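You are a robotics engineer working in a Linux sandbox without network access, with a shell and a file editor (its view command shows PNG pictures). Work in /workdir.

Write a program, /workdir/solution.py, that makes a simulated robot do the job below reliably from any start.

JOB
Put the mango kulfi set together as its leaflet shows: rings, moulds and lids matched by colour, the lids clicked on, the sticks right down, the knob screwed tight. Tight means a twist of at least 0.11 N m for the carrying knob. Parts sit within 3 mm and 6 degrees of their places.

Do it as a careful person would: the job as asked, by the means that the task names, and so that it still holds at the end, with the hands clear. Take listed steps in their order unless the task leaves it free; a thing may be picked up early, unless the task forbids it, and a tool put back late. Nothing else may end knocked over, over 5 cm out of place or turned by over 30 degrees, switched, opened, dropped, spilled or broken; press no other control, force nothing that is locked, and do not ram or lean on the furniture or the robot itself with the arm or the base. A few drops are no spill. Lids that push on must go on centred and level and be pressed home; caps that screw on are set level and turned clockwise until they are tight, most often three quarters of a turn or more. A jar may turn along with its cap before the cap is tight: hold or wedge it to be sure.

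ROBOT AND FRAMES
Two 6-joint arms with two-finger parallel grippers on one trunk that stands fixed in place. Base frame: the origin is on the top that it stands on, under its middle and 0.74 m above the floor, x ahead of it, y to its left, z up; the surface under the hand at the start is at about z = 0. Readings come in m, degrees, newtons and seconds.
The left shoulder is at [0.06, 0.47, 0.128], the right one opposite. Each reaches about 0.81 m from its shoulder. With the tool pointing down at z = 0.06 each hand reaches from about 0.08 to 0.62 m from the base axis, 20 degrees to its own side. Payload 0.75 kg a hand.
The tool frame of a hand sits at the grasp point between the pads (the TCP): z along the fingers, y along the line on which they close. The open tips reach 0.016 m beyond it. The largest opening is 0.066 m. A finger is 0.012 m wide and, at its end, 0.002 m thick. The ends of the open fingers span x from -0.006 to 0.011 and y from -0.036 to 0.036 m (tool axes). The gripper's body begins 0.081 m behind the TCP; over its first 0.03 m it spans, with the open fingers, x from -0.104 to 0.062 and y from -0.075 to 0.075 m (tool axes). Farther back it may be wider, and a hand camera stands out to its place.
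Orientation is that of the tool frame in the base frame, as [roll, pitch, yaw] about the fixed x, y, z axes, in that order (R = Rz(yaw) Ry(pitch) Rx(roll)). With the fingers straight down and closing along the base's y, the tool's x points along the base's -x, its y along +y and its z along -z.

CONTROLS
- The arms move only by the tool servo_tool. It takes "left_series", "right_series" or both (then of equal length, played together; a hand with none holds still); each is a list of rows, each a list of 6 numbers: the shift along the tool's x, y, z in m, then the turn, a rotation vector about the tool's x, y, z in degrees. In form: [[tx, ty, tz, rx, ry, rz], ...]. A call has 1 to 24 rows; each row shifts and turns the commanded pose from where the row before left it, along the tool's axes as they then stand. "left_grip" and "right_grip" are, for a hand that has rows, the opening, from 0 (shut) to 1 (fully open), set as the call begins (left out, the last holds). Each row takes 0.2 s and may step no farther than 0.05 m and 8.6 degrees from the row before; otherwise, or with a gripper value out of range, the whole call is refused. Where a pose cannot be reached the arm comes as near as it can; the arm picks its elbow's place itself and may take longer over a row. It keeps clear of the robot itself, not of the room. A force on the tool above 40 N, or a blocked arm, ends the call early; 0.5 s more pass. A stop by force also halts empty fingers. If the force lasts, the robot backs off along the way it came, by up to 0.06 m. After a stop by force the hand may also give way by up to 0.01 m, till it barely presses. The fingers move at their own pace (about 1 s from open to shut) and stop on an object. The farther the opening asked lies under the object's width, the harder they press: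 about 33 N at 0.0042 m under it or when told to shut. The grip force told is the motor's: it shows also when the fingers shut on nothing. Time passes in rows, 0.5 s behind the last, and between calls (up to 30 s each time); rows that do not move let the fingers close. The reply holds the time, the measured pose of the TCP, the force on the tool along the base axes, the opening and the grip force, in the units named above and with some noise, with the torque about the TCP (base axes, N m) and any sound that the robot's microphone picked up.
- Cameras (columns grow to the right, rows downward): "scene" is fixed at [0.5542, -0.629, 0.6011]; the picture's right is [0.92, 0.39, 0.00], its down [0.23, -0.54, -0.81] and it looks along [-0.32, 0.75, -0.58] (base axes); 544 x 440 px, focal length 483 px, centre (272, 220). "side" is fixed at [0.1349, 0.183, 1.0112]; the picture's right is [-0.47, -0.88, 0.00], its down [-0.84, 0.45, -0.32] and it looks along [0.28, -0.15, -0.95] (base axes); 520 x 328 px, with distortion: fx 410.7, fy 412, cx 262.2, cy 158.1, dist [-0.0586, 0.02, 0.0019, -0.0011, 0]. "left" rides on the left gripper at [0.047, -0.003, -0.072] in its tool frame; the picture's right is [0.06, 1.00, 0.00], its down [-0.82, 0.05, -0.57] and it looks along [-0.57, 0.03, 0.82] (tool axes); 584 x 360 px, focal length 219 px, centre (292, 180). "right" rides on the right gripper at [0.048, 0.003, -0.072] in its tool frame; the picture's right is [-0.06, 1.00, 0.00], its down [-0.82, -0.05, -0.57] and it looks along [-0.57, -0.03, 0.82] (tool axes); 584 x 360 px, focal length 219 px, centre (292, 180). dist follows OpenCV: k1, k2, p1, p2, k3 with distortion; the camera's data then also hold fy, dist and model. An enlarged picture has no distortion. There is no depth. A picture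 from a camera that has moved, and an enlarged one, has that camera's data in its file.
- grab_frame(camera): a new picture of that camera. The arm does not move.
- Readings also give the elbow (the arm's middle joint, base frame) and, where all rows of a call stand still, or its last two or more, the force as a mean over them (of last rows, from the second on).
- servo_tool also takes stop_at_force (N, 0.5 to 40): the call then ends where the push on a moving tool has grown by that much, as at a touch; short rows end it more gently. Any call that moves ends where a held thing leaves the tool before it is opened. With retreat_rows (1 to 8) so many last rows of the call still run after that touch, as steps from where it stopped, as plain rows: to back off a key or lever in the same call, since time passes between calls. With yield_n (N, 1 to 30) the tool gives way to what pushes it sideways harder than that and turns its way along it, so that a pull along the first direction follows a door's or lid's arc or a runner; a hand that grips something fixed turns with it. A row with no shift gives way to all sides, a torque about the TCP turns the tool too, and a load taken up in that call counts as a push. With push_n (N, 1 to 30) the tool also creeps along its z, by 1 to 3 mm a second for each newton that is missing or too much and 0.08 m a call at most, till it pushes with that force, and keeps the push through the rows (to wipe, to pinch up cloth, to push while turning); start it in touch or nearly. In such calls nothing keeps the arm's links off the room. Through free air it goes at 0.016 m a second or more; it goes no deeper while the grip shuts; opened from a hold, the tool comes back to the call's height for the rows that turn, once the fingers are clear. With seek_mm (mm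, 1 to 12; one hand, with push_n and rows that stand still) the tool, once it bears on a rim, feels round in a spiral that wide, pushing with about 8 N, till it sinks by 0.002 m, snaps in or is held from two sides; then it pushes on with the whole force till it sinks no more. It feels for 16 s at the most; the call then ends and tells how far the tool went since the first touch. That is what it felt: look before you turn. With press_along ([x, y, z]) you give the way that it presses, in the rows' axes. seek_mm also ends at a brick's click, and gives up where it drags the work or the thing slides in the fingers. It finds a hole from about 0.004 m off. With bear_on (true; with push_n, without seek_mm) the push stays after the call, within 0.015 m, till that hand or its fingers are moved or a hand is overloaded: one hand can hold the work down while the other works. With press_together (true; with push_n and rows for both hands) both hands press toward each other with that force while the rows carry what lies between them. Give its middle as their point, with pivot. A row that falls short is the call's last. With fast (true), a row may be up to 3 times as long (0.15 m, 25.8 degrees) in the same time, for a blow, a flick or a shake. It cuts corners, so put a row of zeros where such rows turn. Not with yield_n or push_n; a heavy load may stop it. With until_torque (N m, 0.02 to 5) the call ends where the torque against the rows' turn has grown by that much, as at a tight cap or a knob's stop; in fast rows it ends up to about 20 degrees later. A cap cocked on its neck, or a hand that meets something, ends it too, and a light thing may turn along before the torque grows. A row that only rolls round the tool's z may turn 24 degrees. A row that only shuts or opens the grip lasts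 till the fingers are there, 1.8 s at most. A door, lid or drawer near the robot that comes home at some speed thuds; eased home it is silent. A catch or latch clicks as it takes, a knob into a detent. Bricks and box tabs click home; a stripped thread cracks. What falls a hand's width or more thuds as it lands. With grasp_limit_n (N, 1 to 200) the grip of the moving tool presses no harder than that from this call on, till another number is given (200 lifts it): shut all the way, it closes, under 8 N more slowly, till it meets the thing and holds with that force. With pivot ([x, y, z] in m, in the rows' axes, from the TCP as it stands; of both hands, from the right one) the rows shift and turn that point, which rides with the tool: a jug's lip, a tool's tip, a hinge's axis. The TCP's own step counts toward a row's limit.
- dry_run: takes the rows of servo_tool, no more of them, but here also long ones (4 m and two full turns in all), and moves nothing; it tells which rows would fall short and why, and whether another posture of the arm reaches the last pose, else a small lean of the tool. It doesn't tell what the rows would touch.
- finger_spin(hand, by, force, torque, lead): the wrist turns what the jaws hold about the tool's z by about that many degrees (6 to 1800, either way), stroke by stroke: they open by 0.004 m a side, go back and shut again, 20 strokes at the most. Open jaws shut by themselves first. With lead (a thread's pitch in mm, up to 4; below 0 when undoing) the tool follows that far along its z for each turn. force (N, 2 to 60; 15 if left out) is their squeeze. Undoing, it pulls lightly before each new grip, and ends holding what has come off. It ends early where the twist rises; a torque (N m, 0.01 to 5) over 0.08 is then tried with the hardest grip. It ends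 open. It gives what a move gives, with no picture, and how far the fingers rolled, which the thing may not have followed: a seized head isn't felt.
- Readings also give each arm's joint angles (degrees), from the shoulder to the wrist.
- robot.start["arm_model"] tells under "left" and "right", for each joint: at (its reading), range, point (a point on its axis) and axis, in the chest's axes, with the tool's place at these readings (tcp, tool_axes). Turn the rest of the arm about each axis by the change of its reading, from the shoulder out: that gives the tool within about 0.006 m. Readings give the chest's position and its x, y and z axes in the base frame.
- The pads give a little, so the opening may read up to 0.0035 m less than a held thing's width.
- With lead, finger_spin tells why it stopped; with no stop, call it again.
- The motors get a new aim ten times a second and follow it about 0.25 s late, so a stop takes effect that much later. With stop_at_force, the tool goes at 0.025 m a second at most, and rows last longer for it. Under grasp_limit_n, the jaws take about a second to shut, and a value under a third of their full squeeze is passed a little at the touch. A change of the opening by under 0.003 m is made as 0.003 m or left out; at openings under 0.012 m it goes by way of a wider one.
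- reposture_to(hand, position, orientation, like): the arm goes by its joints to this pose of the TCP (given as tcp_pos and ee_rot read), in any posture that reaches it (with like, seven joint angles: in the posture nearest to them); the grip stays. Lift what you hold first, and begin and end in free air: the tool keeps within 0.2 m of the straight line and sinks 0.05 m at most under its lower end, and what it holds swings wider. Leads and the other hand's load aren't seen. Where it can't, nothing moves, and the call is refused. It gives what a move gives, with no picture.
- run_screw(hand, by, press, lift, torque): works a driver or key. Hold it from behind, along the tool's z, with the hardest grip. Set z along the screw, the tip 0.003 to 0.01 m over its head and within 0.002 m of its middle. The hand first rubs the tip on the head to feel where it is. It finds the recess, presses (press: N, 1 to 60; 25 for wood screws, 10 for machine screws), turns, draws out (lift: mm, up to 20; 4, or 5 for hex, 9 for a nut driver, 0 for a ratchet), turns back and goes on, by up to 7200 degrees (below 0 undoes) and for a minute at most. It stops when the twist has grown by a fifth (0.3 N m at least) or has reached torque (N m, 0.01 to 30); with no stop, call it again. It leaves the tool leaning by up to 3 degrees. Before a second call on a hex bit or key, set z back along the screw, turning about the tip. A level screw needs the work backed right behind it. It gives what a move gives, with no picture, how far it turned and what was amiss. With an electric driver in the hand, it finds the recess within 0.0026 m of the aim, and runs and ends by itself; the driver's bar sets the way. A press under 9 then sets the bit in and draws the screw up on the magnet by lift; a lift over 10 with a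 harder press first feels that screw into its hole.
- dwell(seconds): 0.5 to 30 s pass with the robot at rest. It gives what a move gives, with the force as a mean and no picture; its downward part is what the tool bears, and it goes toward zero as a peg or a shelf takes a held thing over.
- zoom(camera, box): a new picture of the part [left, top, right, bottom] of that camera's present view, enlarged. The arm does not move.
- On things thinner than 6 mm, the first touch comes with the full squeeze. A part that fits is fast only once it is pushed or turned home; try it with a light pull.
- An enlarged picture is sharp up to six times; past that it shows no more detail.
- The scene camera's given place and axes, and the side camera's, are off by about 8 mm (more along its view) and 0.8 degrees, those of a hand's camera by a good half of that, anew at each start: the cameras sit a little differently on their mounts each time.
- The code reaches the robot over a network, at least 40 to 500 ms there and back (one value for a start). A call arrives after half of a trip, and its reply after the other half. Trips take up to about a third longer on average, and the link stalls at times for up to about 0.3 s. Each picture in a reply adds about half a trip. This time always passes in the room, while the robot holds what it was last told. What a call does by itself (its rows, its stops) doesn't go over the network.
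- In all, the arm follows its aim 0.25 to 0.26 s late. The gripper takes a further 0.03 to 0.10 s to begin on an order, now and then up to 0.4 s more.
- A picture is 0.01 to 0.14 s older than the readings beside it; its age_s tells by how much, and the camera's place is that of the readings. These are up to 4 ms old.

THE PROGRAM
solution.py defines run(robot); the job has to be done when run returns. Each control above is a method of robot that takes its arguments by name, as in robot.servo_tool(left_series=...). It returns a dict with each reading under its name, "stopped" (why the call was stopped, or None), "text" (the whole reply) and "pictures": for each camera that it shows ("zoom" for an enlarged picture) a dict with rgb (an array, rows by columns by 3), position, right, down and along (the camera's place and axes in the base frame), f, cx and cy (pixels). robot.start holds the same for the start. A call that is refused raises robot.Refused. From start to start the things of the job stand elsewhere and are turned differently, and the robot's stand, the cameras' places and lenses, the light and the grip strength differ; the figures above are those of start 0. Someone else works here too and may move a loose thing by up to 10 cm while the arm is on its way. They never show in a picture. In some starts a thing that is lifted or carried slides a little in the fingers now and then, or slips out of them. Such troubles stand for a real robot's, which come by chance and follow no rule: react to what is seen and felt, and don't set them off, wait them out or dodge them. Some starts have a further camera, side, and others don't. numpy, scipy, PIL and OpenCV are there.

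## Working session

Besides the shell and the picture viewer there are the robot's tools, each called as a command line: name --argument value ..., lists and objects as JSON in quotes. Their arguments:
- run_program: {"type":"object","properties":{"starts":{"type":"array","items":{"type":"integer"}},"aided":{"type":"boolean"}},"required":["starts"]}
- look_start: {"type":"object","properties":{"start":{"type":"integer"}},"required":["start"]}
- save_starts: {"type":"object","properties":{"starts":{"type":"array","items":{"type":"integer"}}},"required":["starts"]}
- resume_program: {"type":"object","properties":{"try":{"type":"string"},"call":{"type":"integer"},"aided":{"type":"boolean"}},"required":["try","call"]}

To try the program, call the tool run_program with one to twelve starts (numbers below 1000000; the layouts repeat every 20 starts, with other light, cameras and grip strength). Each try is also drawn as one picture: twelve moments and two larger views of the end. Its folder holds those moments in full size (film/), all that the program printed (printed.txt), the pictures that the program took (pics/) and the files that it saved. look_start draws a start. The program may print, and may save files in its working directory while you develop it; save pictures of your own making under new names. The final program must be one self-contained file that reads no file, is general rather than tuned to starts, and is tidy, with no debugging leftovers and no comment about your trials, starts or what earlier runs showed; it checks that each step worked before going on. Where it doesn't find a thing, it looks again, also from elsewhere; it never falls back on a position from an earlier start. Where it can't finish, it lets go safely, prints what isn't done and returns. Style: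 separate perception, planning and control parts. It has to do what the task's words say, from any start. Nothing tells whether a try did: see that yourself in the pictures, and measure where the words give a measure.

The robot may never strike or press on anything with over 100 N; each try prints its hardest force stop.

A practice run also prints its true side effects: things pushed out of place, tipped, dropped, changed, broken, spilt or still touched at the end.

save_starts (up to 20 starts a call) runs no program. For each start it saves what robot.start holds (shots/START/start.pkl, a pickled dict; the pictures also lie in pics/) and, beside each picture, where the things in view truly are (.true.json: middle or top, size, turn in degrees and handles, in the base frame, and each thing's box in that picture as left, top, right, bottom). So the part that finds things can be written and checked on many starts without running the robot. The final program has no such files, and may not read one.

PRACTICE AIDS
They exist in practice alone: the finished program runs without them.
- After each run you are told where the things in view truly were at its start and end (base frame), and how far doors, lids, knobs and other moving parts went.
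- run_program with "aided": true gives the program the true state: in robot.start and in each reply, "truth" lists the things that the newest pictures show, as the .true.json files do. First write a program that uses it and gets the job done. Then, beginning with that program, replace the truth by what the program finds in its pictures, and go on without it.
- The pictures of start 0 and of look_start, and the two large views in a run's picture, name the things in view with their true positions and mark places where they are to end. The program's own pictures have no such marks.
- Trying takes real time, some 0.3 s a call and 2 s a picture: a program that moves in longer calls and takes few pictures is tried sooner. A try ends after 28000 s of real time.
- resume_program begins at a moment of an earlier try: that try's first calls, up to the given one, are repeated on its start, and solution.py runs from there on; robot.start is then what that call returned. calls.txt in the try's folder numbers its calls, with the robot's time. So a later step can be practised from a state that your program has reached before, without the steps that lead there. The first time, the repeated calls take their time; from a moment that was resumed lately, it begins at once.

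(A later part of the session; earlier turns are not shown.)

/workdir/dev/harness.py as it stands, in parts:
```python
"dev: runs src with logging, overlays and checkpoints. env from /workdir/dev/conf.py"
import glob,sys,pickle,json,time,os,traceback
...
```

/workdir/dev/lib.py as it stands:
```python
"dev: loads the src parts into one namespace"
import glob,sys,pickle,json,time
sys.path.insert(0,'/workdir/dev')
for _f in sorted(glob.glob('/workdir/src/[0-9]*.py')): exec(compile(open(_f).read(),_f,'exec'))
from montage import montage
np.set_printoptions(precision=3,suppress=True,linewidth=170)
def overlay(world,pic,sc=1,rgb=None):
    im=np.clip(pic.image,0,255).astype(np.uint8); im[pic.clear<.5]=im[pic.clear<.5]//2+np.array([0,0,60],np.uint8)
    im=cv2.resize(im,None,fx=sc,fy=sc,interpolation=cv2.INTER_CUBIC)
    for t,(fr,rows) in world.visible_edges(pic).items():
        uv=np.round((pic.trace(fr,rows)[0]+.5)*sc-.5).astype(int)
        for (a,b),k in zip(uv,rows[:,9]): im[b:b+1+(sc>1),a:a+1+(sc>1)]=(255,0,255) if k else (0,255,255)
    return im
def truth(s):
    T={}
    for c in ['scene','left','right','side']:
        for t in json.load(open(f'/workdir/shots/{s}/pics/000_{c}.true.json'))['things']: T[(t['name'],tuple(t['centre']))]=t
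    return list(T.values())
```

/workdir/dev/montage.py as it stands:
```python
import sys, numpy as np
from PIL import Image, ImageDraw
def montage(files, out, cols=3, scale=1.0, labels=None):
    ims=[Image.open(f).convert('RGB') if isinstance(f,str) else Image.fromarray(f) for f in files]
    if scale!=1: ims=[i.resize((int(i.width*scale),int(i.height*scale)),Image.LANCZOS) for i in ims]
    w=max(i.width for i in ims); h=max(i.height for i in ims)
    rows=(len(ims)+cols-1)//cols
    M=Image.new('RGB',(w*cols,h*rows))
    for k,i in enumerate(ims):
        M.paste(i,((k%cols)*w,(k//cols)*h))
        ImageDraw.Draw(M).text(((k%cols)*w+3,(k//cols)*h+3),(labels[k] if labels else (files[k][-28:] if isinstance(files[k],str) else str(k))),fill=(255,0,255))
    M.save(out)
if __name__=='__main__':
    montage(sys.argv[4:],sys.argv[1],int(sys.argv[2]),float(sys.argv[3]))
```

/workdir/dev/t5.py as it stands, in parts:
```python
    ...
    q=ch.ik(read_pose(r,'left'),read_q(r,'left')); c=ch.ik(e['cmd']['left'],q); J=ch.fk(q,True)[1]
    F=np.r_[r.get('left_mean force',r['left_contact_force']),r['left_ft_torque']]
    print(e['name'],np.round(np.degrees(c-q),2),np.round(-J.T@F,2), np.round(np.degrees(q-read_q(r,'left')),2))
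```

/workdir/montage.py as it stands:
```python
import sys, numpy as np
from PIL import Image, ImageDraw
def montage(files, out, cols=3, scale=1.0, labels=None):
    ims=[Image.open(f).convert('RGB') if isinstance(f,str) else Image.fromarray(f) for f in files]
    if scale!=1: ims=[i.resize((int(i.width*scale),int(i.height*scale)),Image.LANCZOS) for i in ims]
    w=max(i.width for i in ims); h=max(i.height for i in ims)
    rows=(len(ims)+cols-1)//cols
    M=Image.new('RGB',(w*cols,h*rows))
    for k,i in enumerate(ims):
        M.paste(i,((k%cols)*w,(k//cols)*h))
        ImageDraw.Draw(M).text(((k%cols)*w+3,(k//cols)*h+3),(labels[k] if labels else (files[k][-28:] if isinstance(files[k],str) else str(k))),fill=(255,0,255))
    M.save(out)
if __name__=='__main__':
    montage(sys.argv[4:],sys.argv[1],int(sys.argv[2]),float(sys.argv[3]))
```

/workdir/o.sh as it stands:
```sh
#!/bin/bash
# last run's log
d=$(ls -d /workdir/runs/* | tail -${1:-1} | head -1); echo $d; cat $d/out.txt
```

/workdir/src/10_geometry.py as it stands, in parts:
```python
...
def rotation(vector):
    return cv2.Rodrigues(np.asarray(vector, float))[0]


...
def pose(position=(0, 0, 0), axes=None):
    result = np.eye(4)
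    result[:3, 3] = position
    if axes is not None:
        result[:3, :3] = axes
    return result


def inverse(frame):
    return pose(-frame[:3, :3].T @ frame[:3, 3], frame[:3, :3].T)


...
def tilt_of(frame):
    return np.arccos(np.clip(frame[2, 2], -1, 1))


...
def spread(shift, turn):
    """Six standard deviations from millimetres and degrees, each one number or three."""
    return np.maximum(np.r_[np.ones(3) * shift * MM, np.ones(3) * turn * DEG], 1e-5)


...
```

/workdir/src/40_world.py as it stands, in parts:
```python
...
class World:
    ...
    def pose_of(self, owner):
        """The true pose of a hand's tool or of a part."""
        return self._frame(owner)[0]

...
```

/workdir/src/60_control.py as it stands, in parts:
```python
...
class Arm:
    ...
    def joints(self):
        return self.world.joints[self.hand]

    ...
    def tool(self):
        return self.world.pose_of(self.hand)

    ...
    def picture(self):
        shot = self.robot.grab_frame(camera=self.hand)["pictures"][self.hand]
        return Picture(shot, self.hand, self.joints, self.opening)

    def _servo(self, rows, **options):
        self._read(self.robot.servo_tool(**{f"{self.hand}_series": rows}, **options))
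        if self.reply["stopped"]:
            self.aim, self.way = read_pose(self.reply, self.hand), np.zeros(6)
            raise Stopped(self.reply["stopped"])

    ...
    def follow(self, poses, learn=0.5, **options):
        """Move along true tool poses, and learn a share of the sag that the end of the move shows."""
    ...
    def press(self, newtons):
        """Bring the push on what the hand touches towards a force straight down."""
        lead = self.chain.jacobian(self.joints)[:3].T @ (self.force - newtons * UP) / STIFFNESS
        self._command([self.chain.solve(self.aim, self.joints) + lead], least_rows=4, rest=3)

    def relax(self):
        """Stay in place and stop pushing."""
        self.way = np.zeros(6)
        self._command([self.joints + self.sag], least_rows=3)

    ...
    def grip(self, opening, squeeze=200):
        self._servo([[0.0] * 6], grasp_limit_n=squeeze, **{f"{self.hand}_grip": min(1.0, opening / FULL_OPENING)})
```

```bash
cd /workdir; ./o.sh | tail -40
```

```text
/workdir/runs/014_start0
p z 88.3 roll -1.8 F [-1.41  4.39  4.29] T [-0.21, 0.09, 0.01] 0.0304
roll z 87.9 roll -25.4 F [-0.43 -1.3  10.91] T [0.29, 0.38, 0.07] 0.0304
roll z 87.7 roll -49.3 F [-0.35 -0.65 10.86] T [0.32, 0.3, 0.03] 0.0304
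roll z 87.6 roll -73.4 F [-0.62 -0.86 11.4 ] T [0.39, 0.24, 0.04] 0.0304
roll z 87.6 roll -97.5 F [-1.49  4.45  7.38] T [-0.11, 0.06, 0.03] 0.0304
roll z 87.7 roll -121.4 F [-1.65  3.76  8.99] T [-0.09, 0.17, 0.09] 0.0304
roll z 87.6 roll -145.4 F [-1.98  6.06  6.86] T [0.0, 0.06, 0.04] 0.0304
   [440] fingers rolled: 360.0 | strokes: 3
spin z 88.2 roll -144.5 F [ 0.12  0.52 -0.47] T [0.12, 0.06, 0.03] 0.0473
792.3 None
   [441] fingers rolled: 360.0 | strokes: 3
spin z 80.4 roll -144.0 F [ 0.32 -1.8  -0.59] T [-0.08, 0.04, 0.03] 0.0661
826.8 None
   [442] fingers rolled: 360.0 | strokes: 3
spin z 81.0 roll -143.2 F [-0.23  2.06 -0.27] T [0.09, 0.07, -0.02] 0.0473
856.7 None
```

```bash
cd /workdir; ls runs/014_start0/film; python3 - <<'E'
import cv2,glob
im=cv2.imread('/workdir/runs/014_start0/film.png'); cv2.imwrite('/workdir/view/m.png',im[600:])
E
```

```text
00_364s.png
01_385s.png
02_432s.png
03_455s.png
04_506s.png
05_533s.png
06_594s.png
07_630s.png
08_704s.png
09_746s.png
10_857s.png
11_857s.png
```

View /workdir/view/m.png

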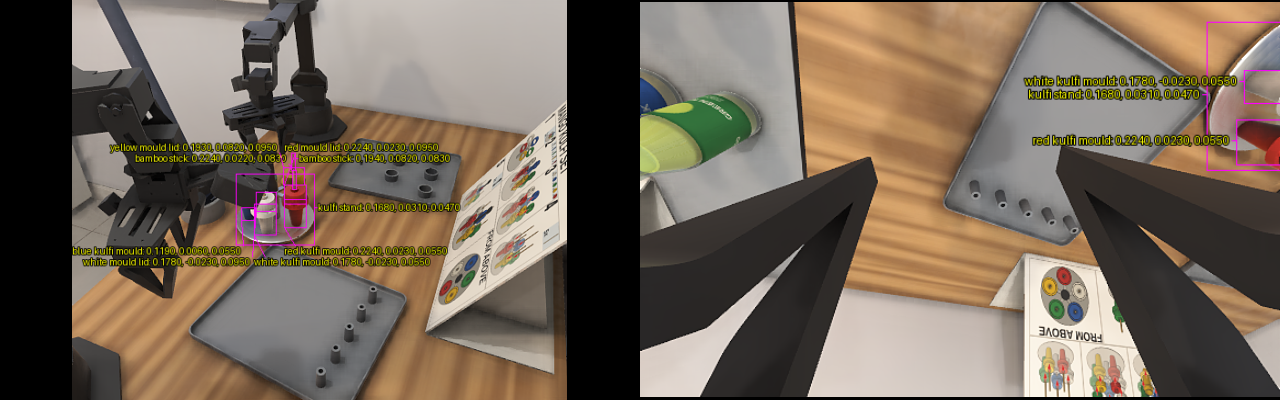

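```bash
cd /workdir; cat > solution.py <<'E'
import sys; sys.path.insert(0,'/workdir/dev')
import harness
from lib import *
def after(job,spy):
    arm=job.arms['left']; w=job.world; K=job.knob
    def show(tag): print(tag,'toolz',round(arm.tool[2,3]*1000,1),'roll',np.degrees(arm.joints[5]).round(1),'F',arm.force,'T',arm.reply['left_ft_torque'],arm.opening)
    def roll(deg,**k):
        n=int(abs(deg)/24)+1; arm._servo([[0,0,0,0,0,deg/n]]*n+[[0.]*6]*2,**k); arm.aim=arm.aim@pose(axes=rotation(deg*DEG*UP))
    def look():
        arm.grip(.066); w.put(K,job.stand,pose(w.pose_of(K)[:3,3]),spread((1,1,2),(2,2,0)),.04); s=job.sight.follow(arm.picture())
        print('knob',K in s,(inverse(w.pose_of(job.stand))@w.pose_of(K))[:3,3]*1000,tilt_of(w.pose_of(K))/DEG)
    arm.press(8); show('p'); roll(150); show('r')
    for k in range(8):
        arm.relax(); look(); roll(-300); arm.grip(0); arm.press(6)
        for j in range(3): roll(100,until_torque=0.25); show('roll')
def run(robot): harness.run(robot,resume='013_start0/ck_432.pkl',last=18,after=after)
E
```

```text
(no output)
```

resume_program --try "013_start0" --call 432

```text
start 0: the program ran to its end; ended at 866 s after 65 calls; force stops 0; side effects: kf handle is still touched; picture: runs/015_start0/film.png
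truly, at the start (base frame, m): kulfi stand middle [0.371, 0.075, 0.047], turned 80.0 degrees; red kulfi mould middle [0.449, 0.324, 0.045], turned -89.0 degrees; yellow kulfi mould middle [0.359, 0.363, 0.045], turned -89.0 degrees; green kulfi mould middle [0.448, 0.404, 0.045], turned -89.0 degrees; blue kulfi mould middle [0.45, 0.244, 0.045], turned -89.0 degrees; white kulfi mould middle [0.36, 0.283, 0.045], turned -89.0 degrees; bamboo stick middle [0.433, -0.113, 0.069], turned -97.0 degrees; bamboo stick middle [0.428, -0.158, 0.069], turned -97.0 degrees; bamboo stick middle [0.422, -0.202, 0.069], turned -97.0 degrees; bamboo stick middle [0.416, -0.247, 0.069], turned -97.0 degrees; bamboo stick middle [0.411, -0.291, 0.069], turned -97.0 degrees; red mould lid middle [0.318, -0.27, 0.015], turned -97.0 degrees; yellow mould lid middle [0.338, -0.111, 0.015], turned -97.0 degrees; green mould lid middle [0.248, -0.14, 0.015], turned -97.0 degrees; blue mould lid middle [0.328, -0.19, 0.015], turned -97.0 degrees; white mould lid middle [0.238, -0.219, 0.015], turned -97.0 degrees
truly, at the end (base frame, m): kulfi stand middle [0.167, 0.031, 0.047], turned 78.0 degrees; red kulfi mould middle [0.222, 0.018, 0.055], turned -146.0 degrees; yellow kulfi mould middle [0.195, 0.08, 0.055], turned -145.0 degrees; blue kulfi mould middle [0.116, 0.009, 0.055], turned -151.0 degrees; white kulfi mould middle [0.173, -0.024, 0.055], turned -127.0 degrees; bamboo stick middle [0.196, 0.079, 0.083], turned -28.0 degrees; bamboo stick middle [0.13, 0.073, 0.083], turned -35.0 degrees; bamboo stick middle [0.222, 0.017, 0.083], turned -46.0 degrees; bamboo stick middle [0.116, 0.009, 0.083], turned -35.0 degrees; bamboo stick middle [0.174, -0.024, 0.083], turned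 -42.0 degrees; red mould lid middle [0.222, 0.018, 0.095], turned -113.0 degrees; yellow mould lid middle [0.195, 0.08, 0.095], turned -73.0 degrees; green mould lid middle [0.13, 0.074, 0.095], turned -81.0 degrees; blue mould lid middle [0.116, 0.009, 0.095], turned -4.0 degrees; white mould lid middle [0.173, -0.024, 0.095], turned -85.0 degrees; carrying knob middle [0.167, 0.031, 0.126], turned -115.0 degrees
```

```bash
cd /workdir; ./o.sh | tail -60 | grep -v follow
```

```text
/workdir/runs/015_start0
p toolz 178.4 roll -1.8 F [-1.46  4.63  4.1 ] T [-0.21, 0.09, 0.02] 0.0304
r toolz 177.3 roll -151.6 F [-2.43  7.58  5.42] T [-0.08, 0.14, 0.07] 0.0304
knob True [-0.8573  1.9703 87.8975] 1.321584882041068
roll toolz 177.5 roll 48.9 F [ 0.48  0.59 -0.08] T [0.14, 0.19, 0.06] 0.0304
roll toolz 177.4 roll -51.3 F [ 0.15  0.57 -0.16] T [0.24, 0.52, 0.05] 0.0301
roll toolz 176.7 roll -151.1 F [-0.04  1.13  1.28] T [-0.31, 0.23, 0.06] 0.0301
knob True [-0.6871  1.8274 86.9591] 1.1740185795883002
roll toolz 176.8 roll 49.3 F [ 1.46 -4.28  2.23] T [0.1, 0.2, 0.02] 0.0304
roll toolz 176.8 roll -50.8 F [0.17 0.24 1.22] T [0.09, 0.29, 0.06] 0.0304
roll toolz 176.6 roll -150.7 F [ 0.65 -0.86  0.35] T [-0.07, 0.25, 0.02] 0.0304
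knob True [-0.6335  1.5568 85.94  ] 0.9886093676706241
roll toolz 176.0 roll 49.6 F [-0.38  0.7   3.18] T [-0.02, 0.17, 0.03] 0.0304
roll toolz 175.4 roll -50.1 F [ 0.76 -0.5   2.14] T [0.27, 0.36, 0.0] 0.0304
roll toolz 175.3 roll -150.1 F [0.34 0.46 2.7 ] T [0.08, 0.23, 0.0] 0.0304
knob True [-0.5404  1.3931 84.8199] 0.8494513752843941
roll toolz 174.9 roll 50.2 F [ 0.34 -2.12  4.5 ] T [0.02, 0.15, 0.04] 0.0304
roll toolz 174.3 roll -49.7 F [ 1.01 -2.49  1.75] T [0.24, 0.33, 0.06] 0.0301
roll toolz 173.9 roll -149.8 F [ 0.19 -0.23  0.21] T [0.08, 0.2, 0.01] 0.0304
knob True [-0.4784  1.0238 83.6599] 0.5952265686976871
roll toolz 173.5 roll 50.7 F [ 0.76 -1.57  1.34] T [0.02, 0.09, 0.01] 0.0304
roll toolz 173.2 roll -49.3 F [ 0.47 -0.41  1.03] T [0.32, 0.45, 0.05] 0.0304
roll toolz 172.9 roll -149.5 F [ 1.14 -2.46  1.2 ] T [0.1, 0.15, 0.03] 0.0304
knob True [-0.216   0.5407 82.5601] 0.2629983530577923
roll toolz 172.5 roll 51.2 F [0.13 0.   0.46] T [-0.22, 0.11, 0.04] 0.0304
roll toolz 172.0 roll -49.0 F [ 1.09 -3.8   3.11] T [0.43, 0.37, 0.03] 0.0304
roll toolz 171.8 roll -149.2 F [ 0.37 -2.03 -0.01] T [0.26, -0.01, 0.02] 0.0304
knob True [-0.2427  0.3777 81.6461] 0.1115709937825932
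roll toolz 170.1 roll 51.0 F [-0.61  1.97  1.24] T [0.22, -0.01, 0.02] 0.0304
roll toolz 170.0 roll -48.2 F [-0.13 -0.3   0.14] T [0.19, 0.3, 0.15] 0.0301
   [497] stopped in row 4 (left hand): the torque grew by the amount asked; the commanded pose is now the measured one
Traceback (most recent call last):
  File "/workdir/dev/harness.py", line 49, in run
    if after: after(job,spy)
              ~~~~~^^^^^^^^^
  File "solution.py", line 15, in after
    for j in range(3): roll(100,until_torque=0.25); show('roll')
                       ~~~~^^^^^^^^^^^^^^^^^^^^^^^
  File "solution.py", line 8, in roll
    n=int(abs(deg)/24)+1; arm._servo([[0,0,0,0,0,deg/n]]*n+[[0.]*6]*2,**k); arm.aim=arm.aim@pose(axes=rotation(deg*DEG*UP))
                          ~~~~~~~~~~^^^^^^^^^^^^^^^^^^^^^^^^^^^^^^^^^^^^^^
  File "/workdir/src/60_control.py", line 59, in _servo
    raise Stopped(self.reply["stopped"])
lib.Stopped: stopped in row 4 (left hand): the torque grew by the amount asked; the commanded pose is now the measured one
```

```bash
cd /workdir
cat > solution.py <<'E'
import sys
def run(robot):
    sys.stdout=open('out.txt','w',buffering=1)
    def show(t,r): print(t,r['left_joint angles'][6],r['left_ft_torque'][2],[l for l in r['text'].split('\n') if l.startswith('heard')],r['stopped'],end=' | ')
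    def roll(d,**k): show(d,robot.servo_tool(left_series=[[0,0,0,0,0,d]]+[[0]*6],**k))
    for k in range(9): roll(10)
    print(); robot.servo_tool(left_series=[[0]*6],left_grip=.8); roll(-24);roll(-24);roll(-24);roll(-24); robot.servo_tool(left_series=[[0]*6],left_grip=0); print()
    for k in range(20): roll(2 if k<6 else 10)
    sys.stdout=sys.__stdout__
E
```

```text
(no output)
```

resume_program --try "015_start0" --call 495

```text
start 0: the program ran to its end; ended at 897 s after 35 calls; force stops 0; side effects: kf handle is still touched; picture: runs/016_start0/film.png
truly, at the start (base frame, m): kulfi stand middle [0.371, 0.075, 0.047], turned 80.0 degrees; red kulfi mould middle [0.449, 0.324, 0.045], turned -89.0 degrees; yellow kulfi mould middle [0.359, 0.363, 0.045], turned -89.0 degrees; green kulfi mould middle [0.448, 0.404, 0.045], turned -89.0 degrees; blue kulfi mould middle [0.45, 0.244, 0.045], turned -89.0 degrees; white kulfi mould middle [0.36, 0.283, 0.045], turned -89.0 degrees; bamboo stick middle [0.433, -0.113, 0.069], turned -97.0 degrees; bamboo stick middle [0.428, -0.158, 0.069], turned -97.0 degrees; bamboo stick middle [0.422, -0.202, 0.069], turned -97.0 degrees; bamboo stick middle [0.416, -0.247, 0.069], turned -97.0 degrees; bamboo stick middle [0.411, -0.291, 0.069], turned -97.0 degrees; red mould lid middle [0.318, -0.27, 0.015], turned -97.0 degrees; yellow mould lid middle [0.338, -0.111, 0.015], turned -97.0 degrees; green mould lid middle [0.248, -0.14, 0.015], turned -97.0 degrees; blue mould lid middle [0.328, -0.19, 0.015], turned -97.0 degrees; white mould lid middle [0.238, -0.219, 0.015], turned -97.0 degrees
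truly, at the end (base frame, m): kulfi stand middle [0.168, 0.032, 0.047], turned 71.0 degrees; red kulfi mould middle [0.222, 0.013, 0.055], turned -153.0 degrees; yellow kulfi mould middle [0.202, 0.077, 0.055], turned -151.0 degrees; green kulfi mould middle [0.136, 0.078, 0.055], turned -173.0 degrees; blue kulfi mould middle [0.115, 0.015, 0.055], turned -157.0 degrees; white kulfi mould middle [0.168, -0.024, 0.055], turned -133.0 degrees; bamboo stick middle [0.202, 0.077, 0.083], turned -34.0 degrees; bamboo stick middle [0.137, 0.077, 0.083], turned -41.0 degrees; bamboo stick middle [0.222, 0.012, 0.083], turned -52.0 degrees; bamboo stick middle [0.115, 0.015, 0.083], turned -42.0 degrees; bamboo stick middle [0.169, -0.023, 0.083], turned -48.0 degrees; red mould lid middle [0.222, 0.013, 0.095], turned -120.0 degrees; yellow mould lid middle [0.202, 0.077, 0.095], turned -80.0 degrees; green mould lid middle [0.136, 0.078, 0.095], turned -87.0 degrees; blue mould lid middle [0.115, 0.015, 0.095], turned -11.0 degrees; white mould lid middle [0.168, -0.024, 0.095], turned -92.0 degrees
```

```bash
cd /workdir; ./o.sh | sed 's/\[\] None//g'
```

```text
/workdir/runs/016_start0
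10 41.0 0.06  | 10 30.9 0.03  | 10 21.3 0.02  | 10 11.2 0.03  | 10 1.3 0.03  | 10 -8.6 0.03  | 10 -18.7 0.04  | 10 -28.6 0.01  | 10 -38.7 0.07  | 
-24 -15.3 0.03  | -24 8.6 0.0  | -24 32.7 -0.02  | -24 56.4 0.01  | 
2 55.3 0.1  | 2 53.5 0.15  | 2 51.7 0.1  | 2 50.0 0.11  | 2 47.9 0.11  | 2 45.9 0.16  | 10 36.3 0.28  | 10 27.8 0.43  | 10 18.9 0.57  | 10 8.1 0.5  | 10 -2.0 0.46  | 10 -11.4 0.53  | 10 -22.6 0.39  | 10 -30.6 0.72  | 10 -41.5 0.5  | 10 -52.0 0.44  | 10 -61.5 0.5  | 10 -72.5 0.37  | 10 -80.6 0.68  | 10 -91.7 0.52  | 
```

```bash
cd /workdir && ls -la && wc -l src/*.py dev/*.py
```

```text
total 56
drwxr-xr-x  9 agent agent 4096 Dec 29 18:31 .
drwxr-xr-x 22 root  root  4096 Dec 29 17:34 ..
drwxr-xr-x  3 agent agent 4096 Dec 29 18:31 dev
-rw-r--r--  1 agent agent  800 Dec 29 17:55 montage.py
-rwxr-xr-x  1 agent agent  107 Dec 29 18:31 o.sh
-rw-r--r--  1 agent agent 1265 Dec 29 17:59 ortho.py
drwxr-xr-x  2 agent agent 4096 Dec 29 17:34 pics
drwxr-xr-x 17 agent agent 4096 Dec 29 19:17 runs
drwxr-xr-x 22 agent agent 4096 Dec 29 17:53 shots
-rw-r--r--  1 agent agent  595 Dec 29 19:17 solution.py
drwxr-xr-x  2 agent agent 4096 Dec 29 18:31 src
drwxr-xr-x  3 agent agent 4096 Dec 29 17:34 start0
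drwxr-xr-x  2 agent agent 4096 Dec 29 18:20 view
  133 src/10_geometry.py
  138 src/20_parts.py
   96 src/30_picture.py
  327 src/40_world.py
   67 src/45_sight.py
  157 src/50_plan.py
  118 src/60_control.py
  161 src/70_job.py
   49 dev/ba.py
    9 dev/ba2.py
   30 dev/fing.py
   52 dev/harness.py
   25 dev/kin.py
   22 dev/kin2.py
   18 dev/lib.py
   88 dev/meas.py
   14 dev/montage.py
   62 dev/rb.py
   12 dev/t1.py
    8 dev/t2.py
   16 dev/t3.py
   13 dev/t4.py
    9 dev/t5.py
   21 dev/t6.py
   19 dev/t7.py
   59 dev/vis0.py
 1723 total
```

```bash
cd /workdir && cat src/10_geometry.py src/20_parts.py src/30_picture.py
```

```text
import cv2
import numpy as np
from scipy import ndimage
from scipy.spatial.transform import Rotation

MM = 1e-3
DEG = np.pi / 180
UP = np.array([0.0, 0.0, 1.0])
HANDS = ("left", "right")


class Trouble(Exception):
    """A step did not work."""


# ======================================================================================
# Geometry
# ======================================================================================

def rotation(vector):
    return cv2.Rodrigues(np.asarray(vector, float))[0]


def rotvec(matrix):
    return Rotation.from_matrix(matrix).as_rotvec()


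def pose(position=(0, 0, 0), axes=None):
    result = np.eye(4)
    result[:3, 3] = position
    if axes is not None:
        result[:3, :3] = axes
    return result


def inverse(frame):
    return pose(-frame[:3, :3].T @ frame[:3, 3], frame[:3, :3].T)


def carry(frame, points):
    return np.asarray(points) @ frame[:3, :3].T + frame[:3, 3]


def raised(frame, height):
    return pose(height * UP) @ frame


def unit(vectors):
    vectors = np.asarray(vectors, float)
    return vectors / np.maximum(np.linalg.norm(vectors, axis=-1, keepdims=True), 1e-12)


def polar(radius, angle):
    return np.array([radius * np.cos(angle), radius * np.sin(angle), 0.0])


def bearing(vector):
    return np.arctan2(vector[1], vector[0])


def wrapped(angle):
    return (angle + np.pi) % (2 * np.pi) - np.pi


def swing(start, end):
    """The shortest rotation that takes one direction to another."""
    axis = np.cross(start, end)
    return rotation(unit(axis) * np.arctan2(np.linalg.norm(axis), start @ end))


def tilt_of(frame):
    return np.arccos(np.clip(frame[2, 2], -1, 1))


def gap(goal, frame):
    """Shift and turn, in base axes, from a frame to a goal."""
    return np.r_[goal[:3, 3] - frame[:3, 3], rotvec(goal[:3, :3] @ frame[:3, :3].T)]


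def between(start, end, share):
    step = share * gap(end, start)
    return pose(start[:3, 3] + step[:3], rotation(step[3:]) @ start[:3, :3])


def spread(shift, turn):
    """Six standard deviations from millimetres and degrees, each one number or three."""
    return np.maximum(np.r_[np.ones(3) * shift * MM, np.ones(3) * turn * DEG], 1e-5)


class Chain:
    """The nominal kinematics of one arm."""

    JOINTS = [0, 1, 3, 4, 5, 6]

    def __init__(self, start, hand):
        model, chest = start["arm_model"][hand], np.array(start["chest position"])
        self.zero = np.array(model["at"])[self.JOINTS] * DEG
        self.limits = np.array(model["range"])[self.JOINTS] * DEG
        self.points = np.array(model["point"])[self.JOINTS] + chest
        self.axes = unit(np.array(model["axis"])[self.JOINTS])
        self.tool = pose(model["tcp"] + chest, Rotation.from_matrix(np.transpose(model["tool_axes"])).as_matrix())
        self.shoulder = self.points[1]
        self.span = np.linalg.norm(np.diff(self.points[[1, 2, 4]], axis=0), axis=1).sum()
        self.hand_length = np.linalg.norm(self.tool[:3, 3] - self.points[4])

    def screws(self, joints):
        """The tool's pose, and a point and the direction of each joint's axis."""
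        frame, points, axes = np.eye(4), [], []
        for point, axis, angle in zip(self.points, self.axes, joints - self.zero):
            points.append(carry(frame, point))
            axes.append(frame[:3, :3] @ axis)
            turn = rotation(axis * angle)
            frame = frame @ pose(point - turn @ point, turn)
        return frame @ self.tool, np.array(points), np.array(axes)

    def forward(self, joints):
        return self.screws(joints)[0]

    def jacobian(self, joints):
        tool, points, axes = self.screws(joints)
        return np.vstack([np.cross(axes, tool[:3, 3] - points).T, axes.T])

    def solve(self, goal, joints):
        """The joints near the given ones that bring the tool to a pose, or as near as may be."""
        for _ in range(60):
            jacobian = self.jacobian(joints)
            step = np.linalg.solve(jacobian.T @ jacobian + 1e-5 * np.eye(6),
                                   jacobian.T @ gap(goal, self.forward(joints)))
            joints = joints + step * min(1.0, 0.25 / max(abs(step).max(), 1e-9))
            if abs(step).max() < 1e-6:
                break
        return joints


# ======================================================================================
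# The parts of the set and the fingers
# ======================================================================================

RING_COLOURS = ("blue", "green", "yellow", "red", "white")  # clockwise, seen from above
RING_CIRCLE = 56 * MM
RING_TOP = 80 * MM
STUD_TOP = 94 * MM
STAND_RADIUS = 86 * MM
TRAY_FLOOR = 4 * MM

# Half cross-sections (radius, height) in millimetres, anticlockwise.
PROFILES = {
    "stand": [(0, 0), (85.6, 0), (85.6, 9.9), (12, 9.9), (12, 80), (3.75, 80), (3.75, 93.5), (0, 93.5)],
    "ring": [(20.1, 69.6), (27, 69.6), (27, 80), (20.1, 80)],
    "mould": [(0, 0), (11, 0), (18.5, 66), (22.5, 66), (18.7, 69), (17.6, 82), (15.4, 82), (9, 2), (0, 2)],
    "socket": [(13.5, 0), (15.5, 0), (15.5, 18), (13.5, 18)],
    "lid": [(19, 0), (22, 0), (21.6, 16.1), (8.5, 16.1), (8.5, 22), (5.6, 22), (3.5, 14), (18, 14)],
    "stick": [(0, 0), (2.96, 0), (2.96, 130), (0, 130)],
    "holder": [(3.6, 0), (7.65, 0), (6.9, 30), (3.6, 30)],
    "knob": [(0, 0), (11.6, 0), (11.6, 14), (6.9, 26), (6.9, 66), (15.7, 74), (15.7, 86.4), (14.5, 88), (0, 88)],
}

# One finger in the tool frame, in millimetres; y counts from its inner face.
FINGER_EDGES = [((8, 2.4, 16), (13.4, 15.4, -12)), ((8, 0, 16), (-1.7, 0, 16)), ((-1.7, 0, 16), (-19.4, 5.1, -30))]
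FINGER_HULLS = [
    [(8, 0, 16), (-2, 0, 16), (8, 2.6, 16), (17, 25, -30), (-19, 25, -30), (-19, 3, -30), (20, 0, -30)],
    [(19, 16, -26), (24, 22, -34), (33, 26, -44), (32, 26, -60), (22, 3, -62), (-19, 3, -30), (-19, 26, -30), (-5, 3, -66)],
]


class Solid:
    """A turned shape of one colour, whose axis is parallel to the z of the thing it belongs to."""

    def __init__(self, shape, colour, offset=(0, 0, 0)):
        self.profile = np.array(PROFILES[shape]) * MM
        self.colour, self.offset = colour, np.array(offset, float)
        side = np.roll(self.profile, -1, axis=0) - self.profile
        self.normals = unit(side[:, ::-1] * [1, -1])
        low, high = self.profile.min(axis=0), self.profile.max(axis=0)
        self.middle = self.offset + (low[1] + high[1]) / 2 * UP
        self.extent = np.hypot(high[0], (high[1] - low[1]) / 2)

    def edges(self, eye, spacing):
        """Rows of point, tangent, outward normal and an outline flag for the edges that face an eye."""
        eye = eye - self.offset
        distance, towards = np.hypot(eye[0], eye[1]) + 1e-9, bearing(eye)
        found = []

        def add(radius, height, angle, along, normal, outline):
            cos, sin = np.cos(angle), np.sin(angle)
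            tangent = (-sin, cos, 0) if along is None else (along[0] * cos, along[0] * sin, along[1])
            found.append(np.stack(np.broadcast_arrays(
                radius * cos, radius * sin, height, *tangent, normal[0] * cos, normal[0] * sin, normal[1], outline), 1))

        for k, (radius, height) in enumerate(self.profile):
            before, after = self.normals[k - 1], self.normals[k]
            if radius > 0:
                angle = np.linspace(0, 2 * np.pi, max(10, int(2 * np.pi * radius / spacing)), endpoint=False)
                first, second = (normal[0] * (distance * np.cos(angle - towards) - radius)
                                 + normal[1] * (eye[2] - height) > 0 for normal in (before, after))
                convex = before[0] * after[1] > before[1] * after[0]
                keep = convex & ((first ^ second) | (first & second & (before @ after < 0.6)))
                add(radius, height, angle[keep], None, unit(before + after), (first ^ second)[keep])
            if after[0] > 0.1:
                cosine = (radius - after[1] / after[0] * (eye[2] - height)) / distance
                side = self.profile[(k + 1) % len(self.profile)] - self.profile[k]
                count = int(np.linalg.norm(side) / spacing + 0.5)
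                share = (np.arange(count) + 0.5) / max(count, 1)
                for sign in (1, -1) if abs(cosine) < 1 else ():
                    add(radius + share * side[0], height + share * side[1],
                        towards + sign * np.arccos(cosine), unit(side), after, True)
        rows = np.concatenate(found)
        rows[:, :3] += self.offset
        return rows

    def hides(self, eye, points):
        """Whether this solid lies between an eye and each of some points."""
        rays = points - eye
        near = np.linalg.norm(np.cross(unit(rays), self.middle - eye), axis=1) < self.extent
        hidden = np.zeros(len(points), bool)
        (x, y, z), (dx, dy, dz) = eye - self.offset, rays[near].T[:, :, None]
        (r0, z0), (r1, z1) = self.profile.T, np.roll(self.profile, -1, axis=0).T
        with np.errstate(divide="ignore", invalid="ignore"):
            share = (z0 - z) / dz
            radius = np.hypot(x + share * dx, y + share * dy)
            hit = (z0 == z1) & ((radius - r0) * (radius - r1) < 0) & (share > 0) & (share < 1)
            slope = (r1 - r0) / (z1 - z0)
            level = r0 + slope * (z - z0)
            a, b = dx * dx + dy * dy - (slope * dz) ** 2, x * dx + y * dy - level * slope * dz
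            root = np.sqrt(b * b - a * (x * x + y * y - level * level))
            for share in ((-b - root) / a, (-b + root) / a):
                hit |= ((z + share * dz - z0) * (z + share * dz - z1) < 0) & (share > 0) & (share < 1)
        hidden[near] = hit.any(axis=1)
        return hidden


class Thing:
    """A part. It rides on a parent (the table, a hand or another part) at about the pose `seat`."""

    def __init__(self, kind, colour, name=None):
        self.kind, self.colour = kind, colour
        self.name = name or f"{colour} {kind}"
        self.body = [Solid(kind, colour)]
        if kind == "stand":
            self.body += [Solid("ring", ring, ring_place(ring)) for ring in RING_COLOURS]
        self.rest = {"mould": [Solid("socket", None)], "stick": [Solid("holder", "grey")]}.get(kind, [])
        self.height = self.body[0].profile[:, 1].max()
        self.radius = self.body[0].profile[:, 0].max()
        self.parent, self.seat, self.pivot = None, None, 0.0
        self.on_tray = kind != "stand"

    @property
    def solids(self):
        return self.body + self.rest if self.on_tray else self.body


def ring_place(colour):
    return polar(RING_CIRCLE, -72 * DEG * RING_COLOURS.index(colour))


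def finger_points(points, opening, side):
    return (np.array(points) * MM + [0, opening / 2, 0]) * [1, side, 1]


def finger_edges(opening):
    """Rows like those of Solid.edges for the fingertips."""
    rows = []
    for side in (1, -1):
        middle = finger_points((5, 5, 0), opening, side)
        for edge in FINGER_EDGES:
            start, end = finger_points(edge, opening, side)
            for share in np.linspace(0.15, 0.85, 10):
                point = start + share * (end - start)
                rows.append([*point, *unit(end - start), *unit(point - middle), 1])
    return np.array(rows)


# ======================================================================================
# Perception: pictures
# ======================================================================================

def ramp(values, low, high):
    return np.clip((values - low) / (high - low), 0, 1)


def sample(image, pixels):
    """Bilinear samples of an image at an array of (column, row) places."""
    flat = pixels.reshape(-1, 2).astype(np.float32)
    grid = np.resize(flat, (len(flat) // 1024 + 1, 1024, 2))
    values = cv2.remap(image, grid, None, cv2.INTER_LINEAR, borderMode=cv2.BORDER_CONSTANT)
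    return values.reshape(-1, *image.shape[2:])[:len(flat)].reshape(pixels.shape[:-1] + image.shape[2:])


class Picture:
    """One picture of a hand's camera, with the joints and the opening at which it was taken."""

    def __init__(self, shot, hand, joints, opening):
        self.hand, self.joints, self.opening = hand, joints, opening
        self.focal, self.centre = shot["f"], np.array([shot["cx"], shot["cy"]]) - 0.5
        self.image = cv2.GaussianBlur(shot["rgb"].astype(np.float32), (0, 0), 0.7)
        self.clear = np.ones(self.image.shape[:2], np.float32)
        self.grain = self._edge_directions()
        self.colours = self._colour_maps()

    def _edge_directions(self):
        """The edge direction as a doubled angle, fading where there is no clear edge."""
        across, down = (cv2.Sobel(np.sqrt(self.image), cv2.CV_32F, dx, 1 - dx) / 8 for dx in (1, 0))
        xx, yy, xy = (cv2.GaussianBlur((a * b).sum(axis=2), (0, 0), 1.0)
                      for a, b in ((across, across), (down, down), (across, down)))
        return np.dstack([xx - yy, 2 * xy]) / (xx + yy + 0.03)[..., None]

    def _colour_maps(self):
        """For each colour, how well every pixel matches it, from 0 to 1."""
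        top, bottom = self.image.max(axis=2), self.image.min(axis=2)
        neutral = (bottom > 0.72 * top) & (top > 65) & (top < 235)
        cast = np.median(self.image[neutral], axis=0) if neutral.sum() > 500 else np.full(3, 120.0)
        balanced = (self.image * (cast.mean() / cast) ** 0.7 / 255).astype(np.float32)
        hue, chroma, value = cv2.split(cv2.cvtColor(balanced, cv2.COLOR_RGB2HSV))
        value = value * 255 / np.percentile(top[:len(top) // 2], 50)

        def tone(middle, width, least):
            return ramp(-abs((hue - middle + 180) % 360 - 180), -1.5 * width, -0.7 * width) \
                * ramp(chroma, least, least + 0.15) * ramp(value, 0.2, 0.35)

        pale = ramp(-chroma, -0.35, -0.2)
        return {"red": tone(0, 10, 0.25), "yellow": tone(48, 8, 0.35), "green": tone(130, 28, 0.15),
                "blue": tone(216, 16, 0.25), "bamboo": tone(35, 12, 0.25), "wood": tone(27, 11, 0.2),
                "white": pale * ramp(value, 0.7, 1.4), "grey": pale * ramp(-value, -1.1, -0.5),
                "black": ramp(-value, -0.75, -0.35), "steel": pale}

    def project(self, points):
        """Pixels of points that are given in the camera's frame."""
        return self.centre + self.focal * points[..., :2] / np.maximum(points[..., 2:], 1e-3)

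    def trace(self, frame, rows):
        """Pixels and outward picture normals of edge rows, given the frame that takes them to the camera."""
        pixels = self.project(carry(frame, rows[:, :3]))
        along = unit(self.project(carry(frame, rows[:, :3] + 1e-4 * rows[:, 3:6])) - pixels)
        normals = along[:, ::-1] * [1, -1]
        outward = self.project(carry(frame, rows[:, :3] + 1e-4 * rows[:, 6:9])) - pixels
        return pixels, normals * np.where((normals * outward).sum(axis=1) < 0, -1, 1)[:, None]

    def mask_fingers(self, tool_to_camera):
        """Leave out the border and what the fingers cover."""
        covered = np.zeros(self.clear.shape, np.uint8)
        for side in (1, -1):
            for hull in FINGER_HULLS:
                corners = self.project(carry(tool_to_camera, finger_points(hull, self.opening, side)))
                cv2.fillConvexPoly(covered, cv2.convexHull(corners.round().astype(np.int32)), 1)
        covered[[0, -1]] = covered[:, [0, -1]] = 1
        self.clear = (cv2.distanceTransform(1 - covered, cv2.DIST_L2, 3) > 2 + self.focal / 150).astype(np.float32)

    def likeness(self, pixels, normals, outline, colour):
        """Per edge sample: how well an edge runs there, and how well it bounds a colour."""
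        grain = sample(self.grain, pixels)
        edge = grain[..., 0] * (normals[:, 0] ** 2 - normals[:, 1] ** 2) + grain[..., 1] * 2 * normals.prod(axis=1)
        inside, outside = (sample(self.colours[colour], pixels + side * normals) for side in (-1.5, 2.5))
        return edge, inside - 0.7 * outside * outline

    def find_edges(self, pixels, normals, reach):
        """The offset along each normal to the likeliest edge within reach, and that edge's contrast."""
        offsets = np.arange(-reach - 1, reach + 1.01, 0.5)
        line = pixels[:, None] + offsets[:, None] * normals[:, None]
        beside = (normals[:, ::-1] * [1, -1])[:, None]
        shades = sum(sample(self.image, line + side * beside) for side in (-1, 0, 1)) / 3
        contrast = np.linalg.norm(shades[:, 2:] - shades[:, :-2], axis=2)
        before, here, after = contrast[:, :-2], contrast[:, 1:-1], contrast[:, 2:]
        merit = ((here >= before) & (here > after)) * np.minimum(here, 30) * np.exp(-(offsets[2:-2] / reach) ** 2)
        best = np.arange(len(pixels)), merit.argmax(axis=1)
        fine = 0.25 * (before - after)[best] / np.minimum((before - 2 * here + after)[best], -1e-6)
        return offsets[2:-2][best[1]] + np.clip(fine, -0.5, 0.5), here[best] * (merit[best] > 0)
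```

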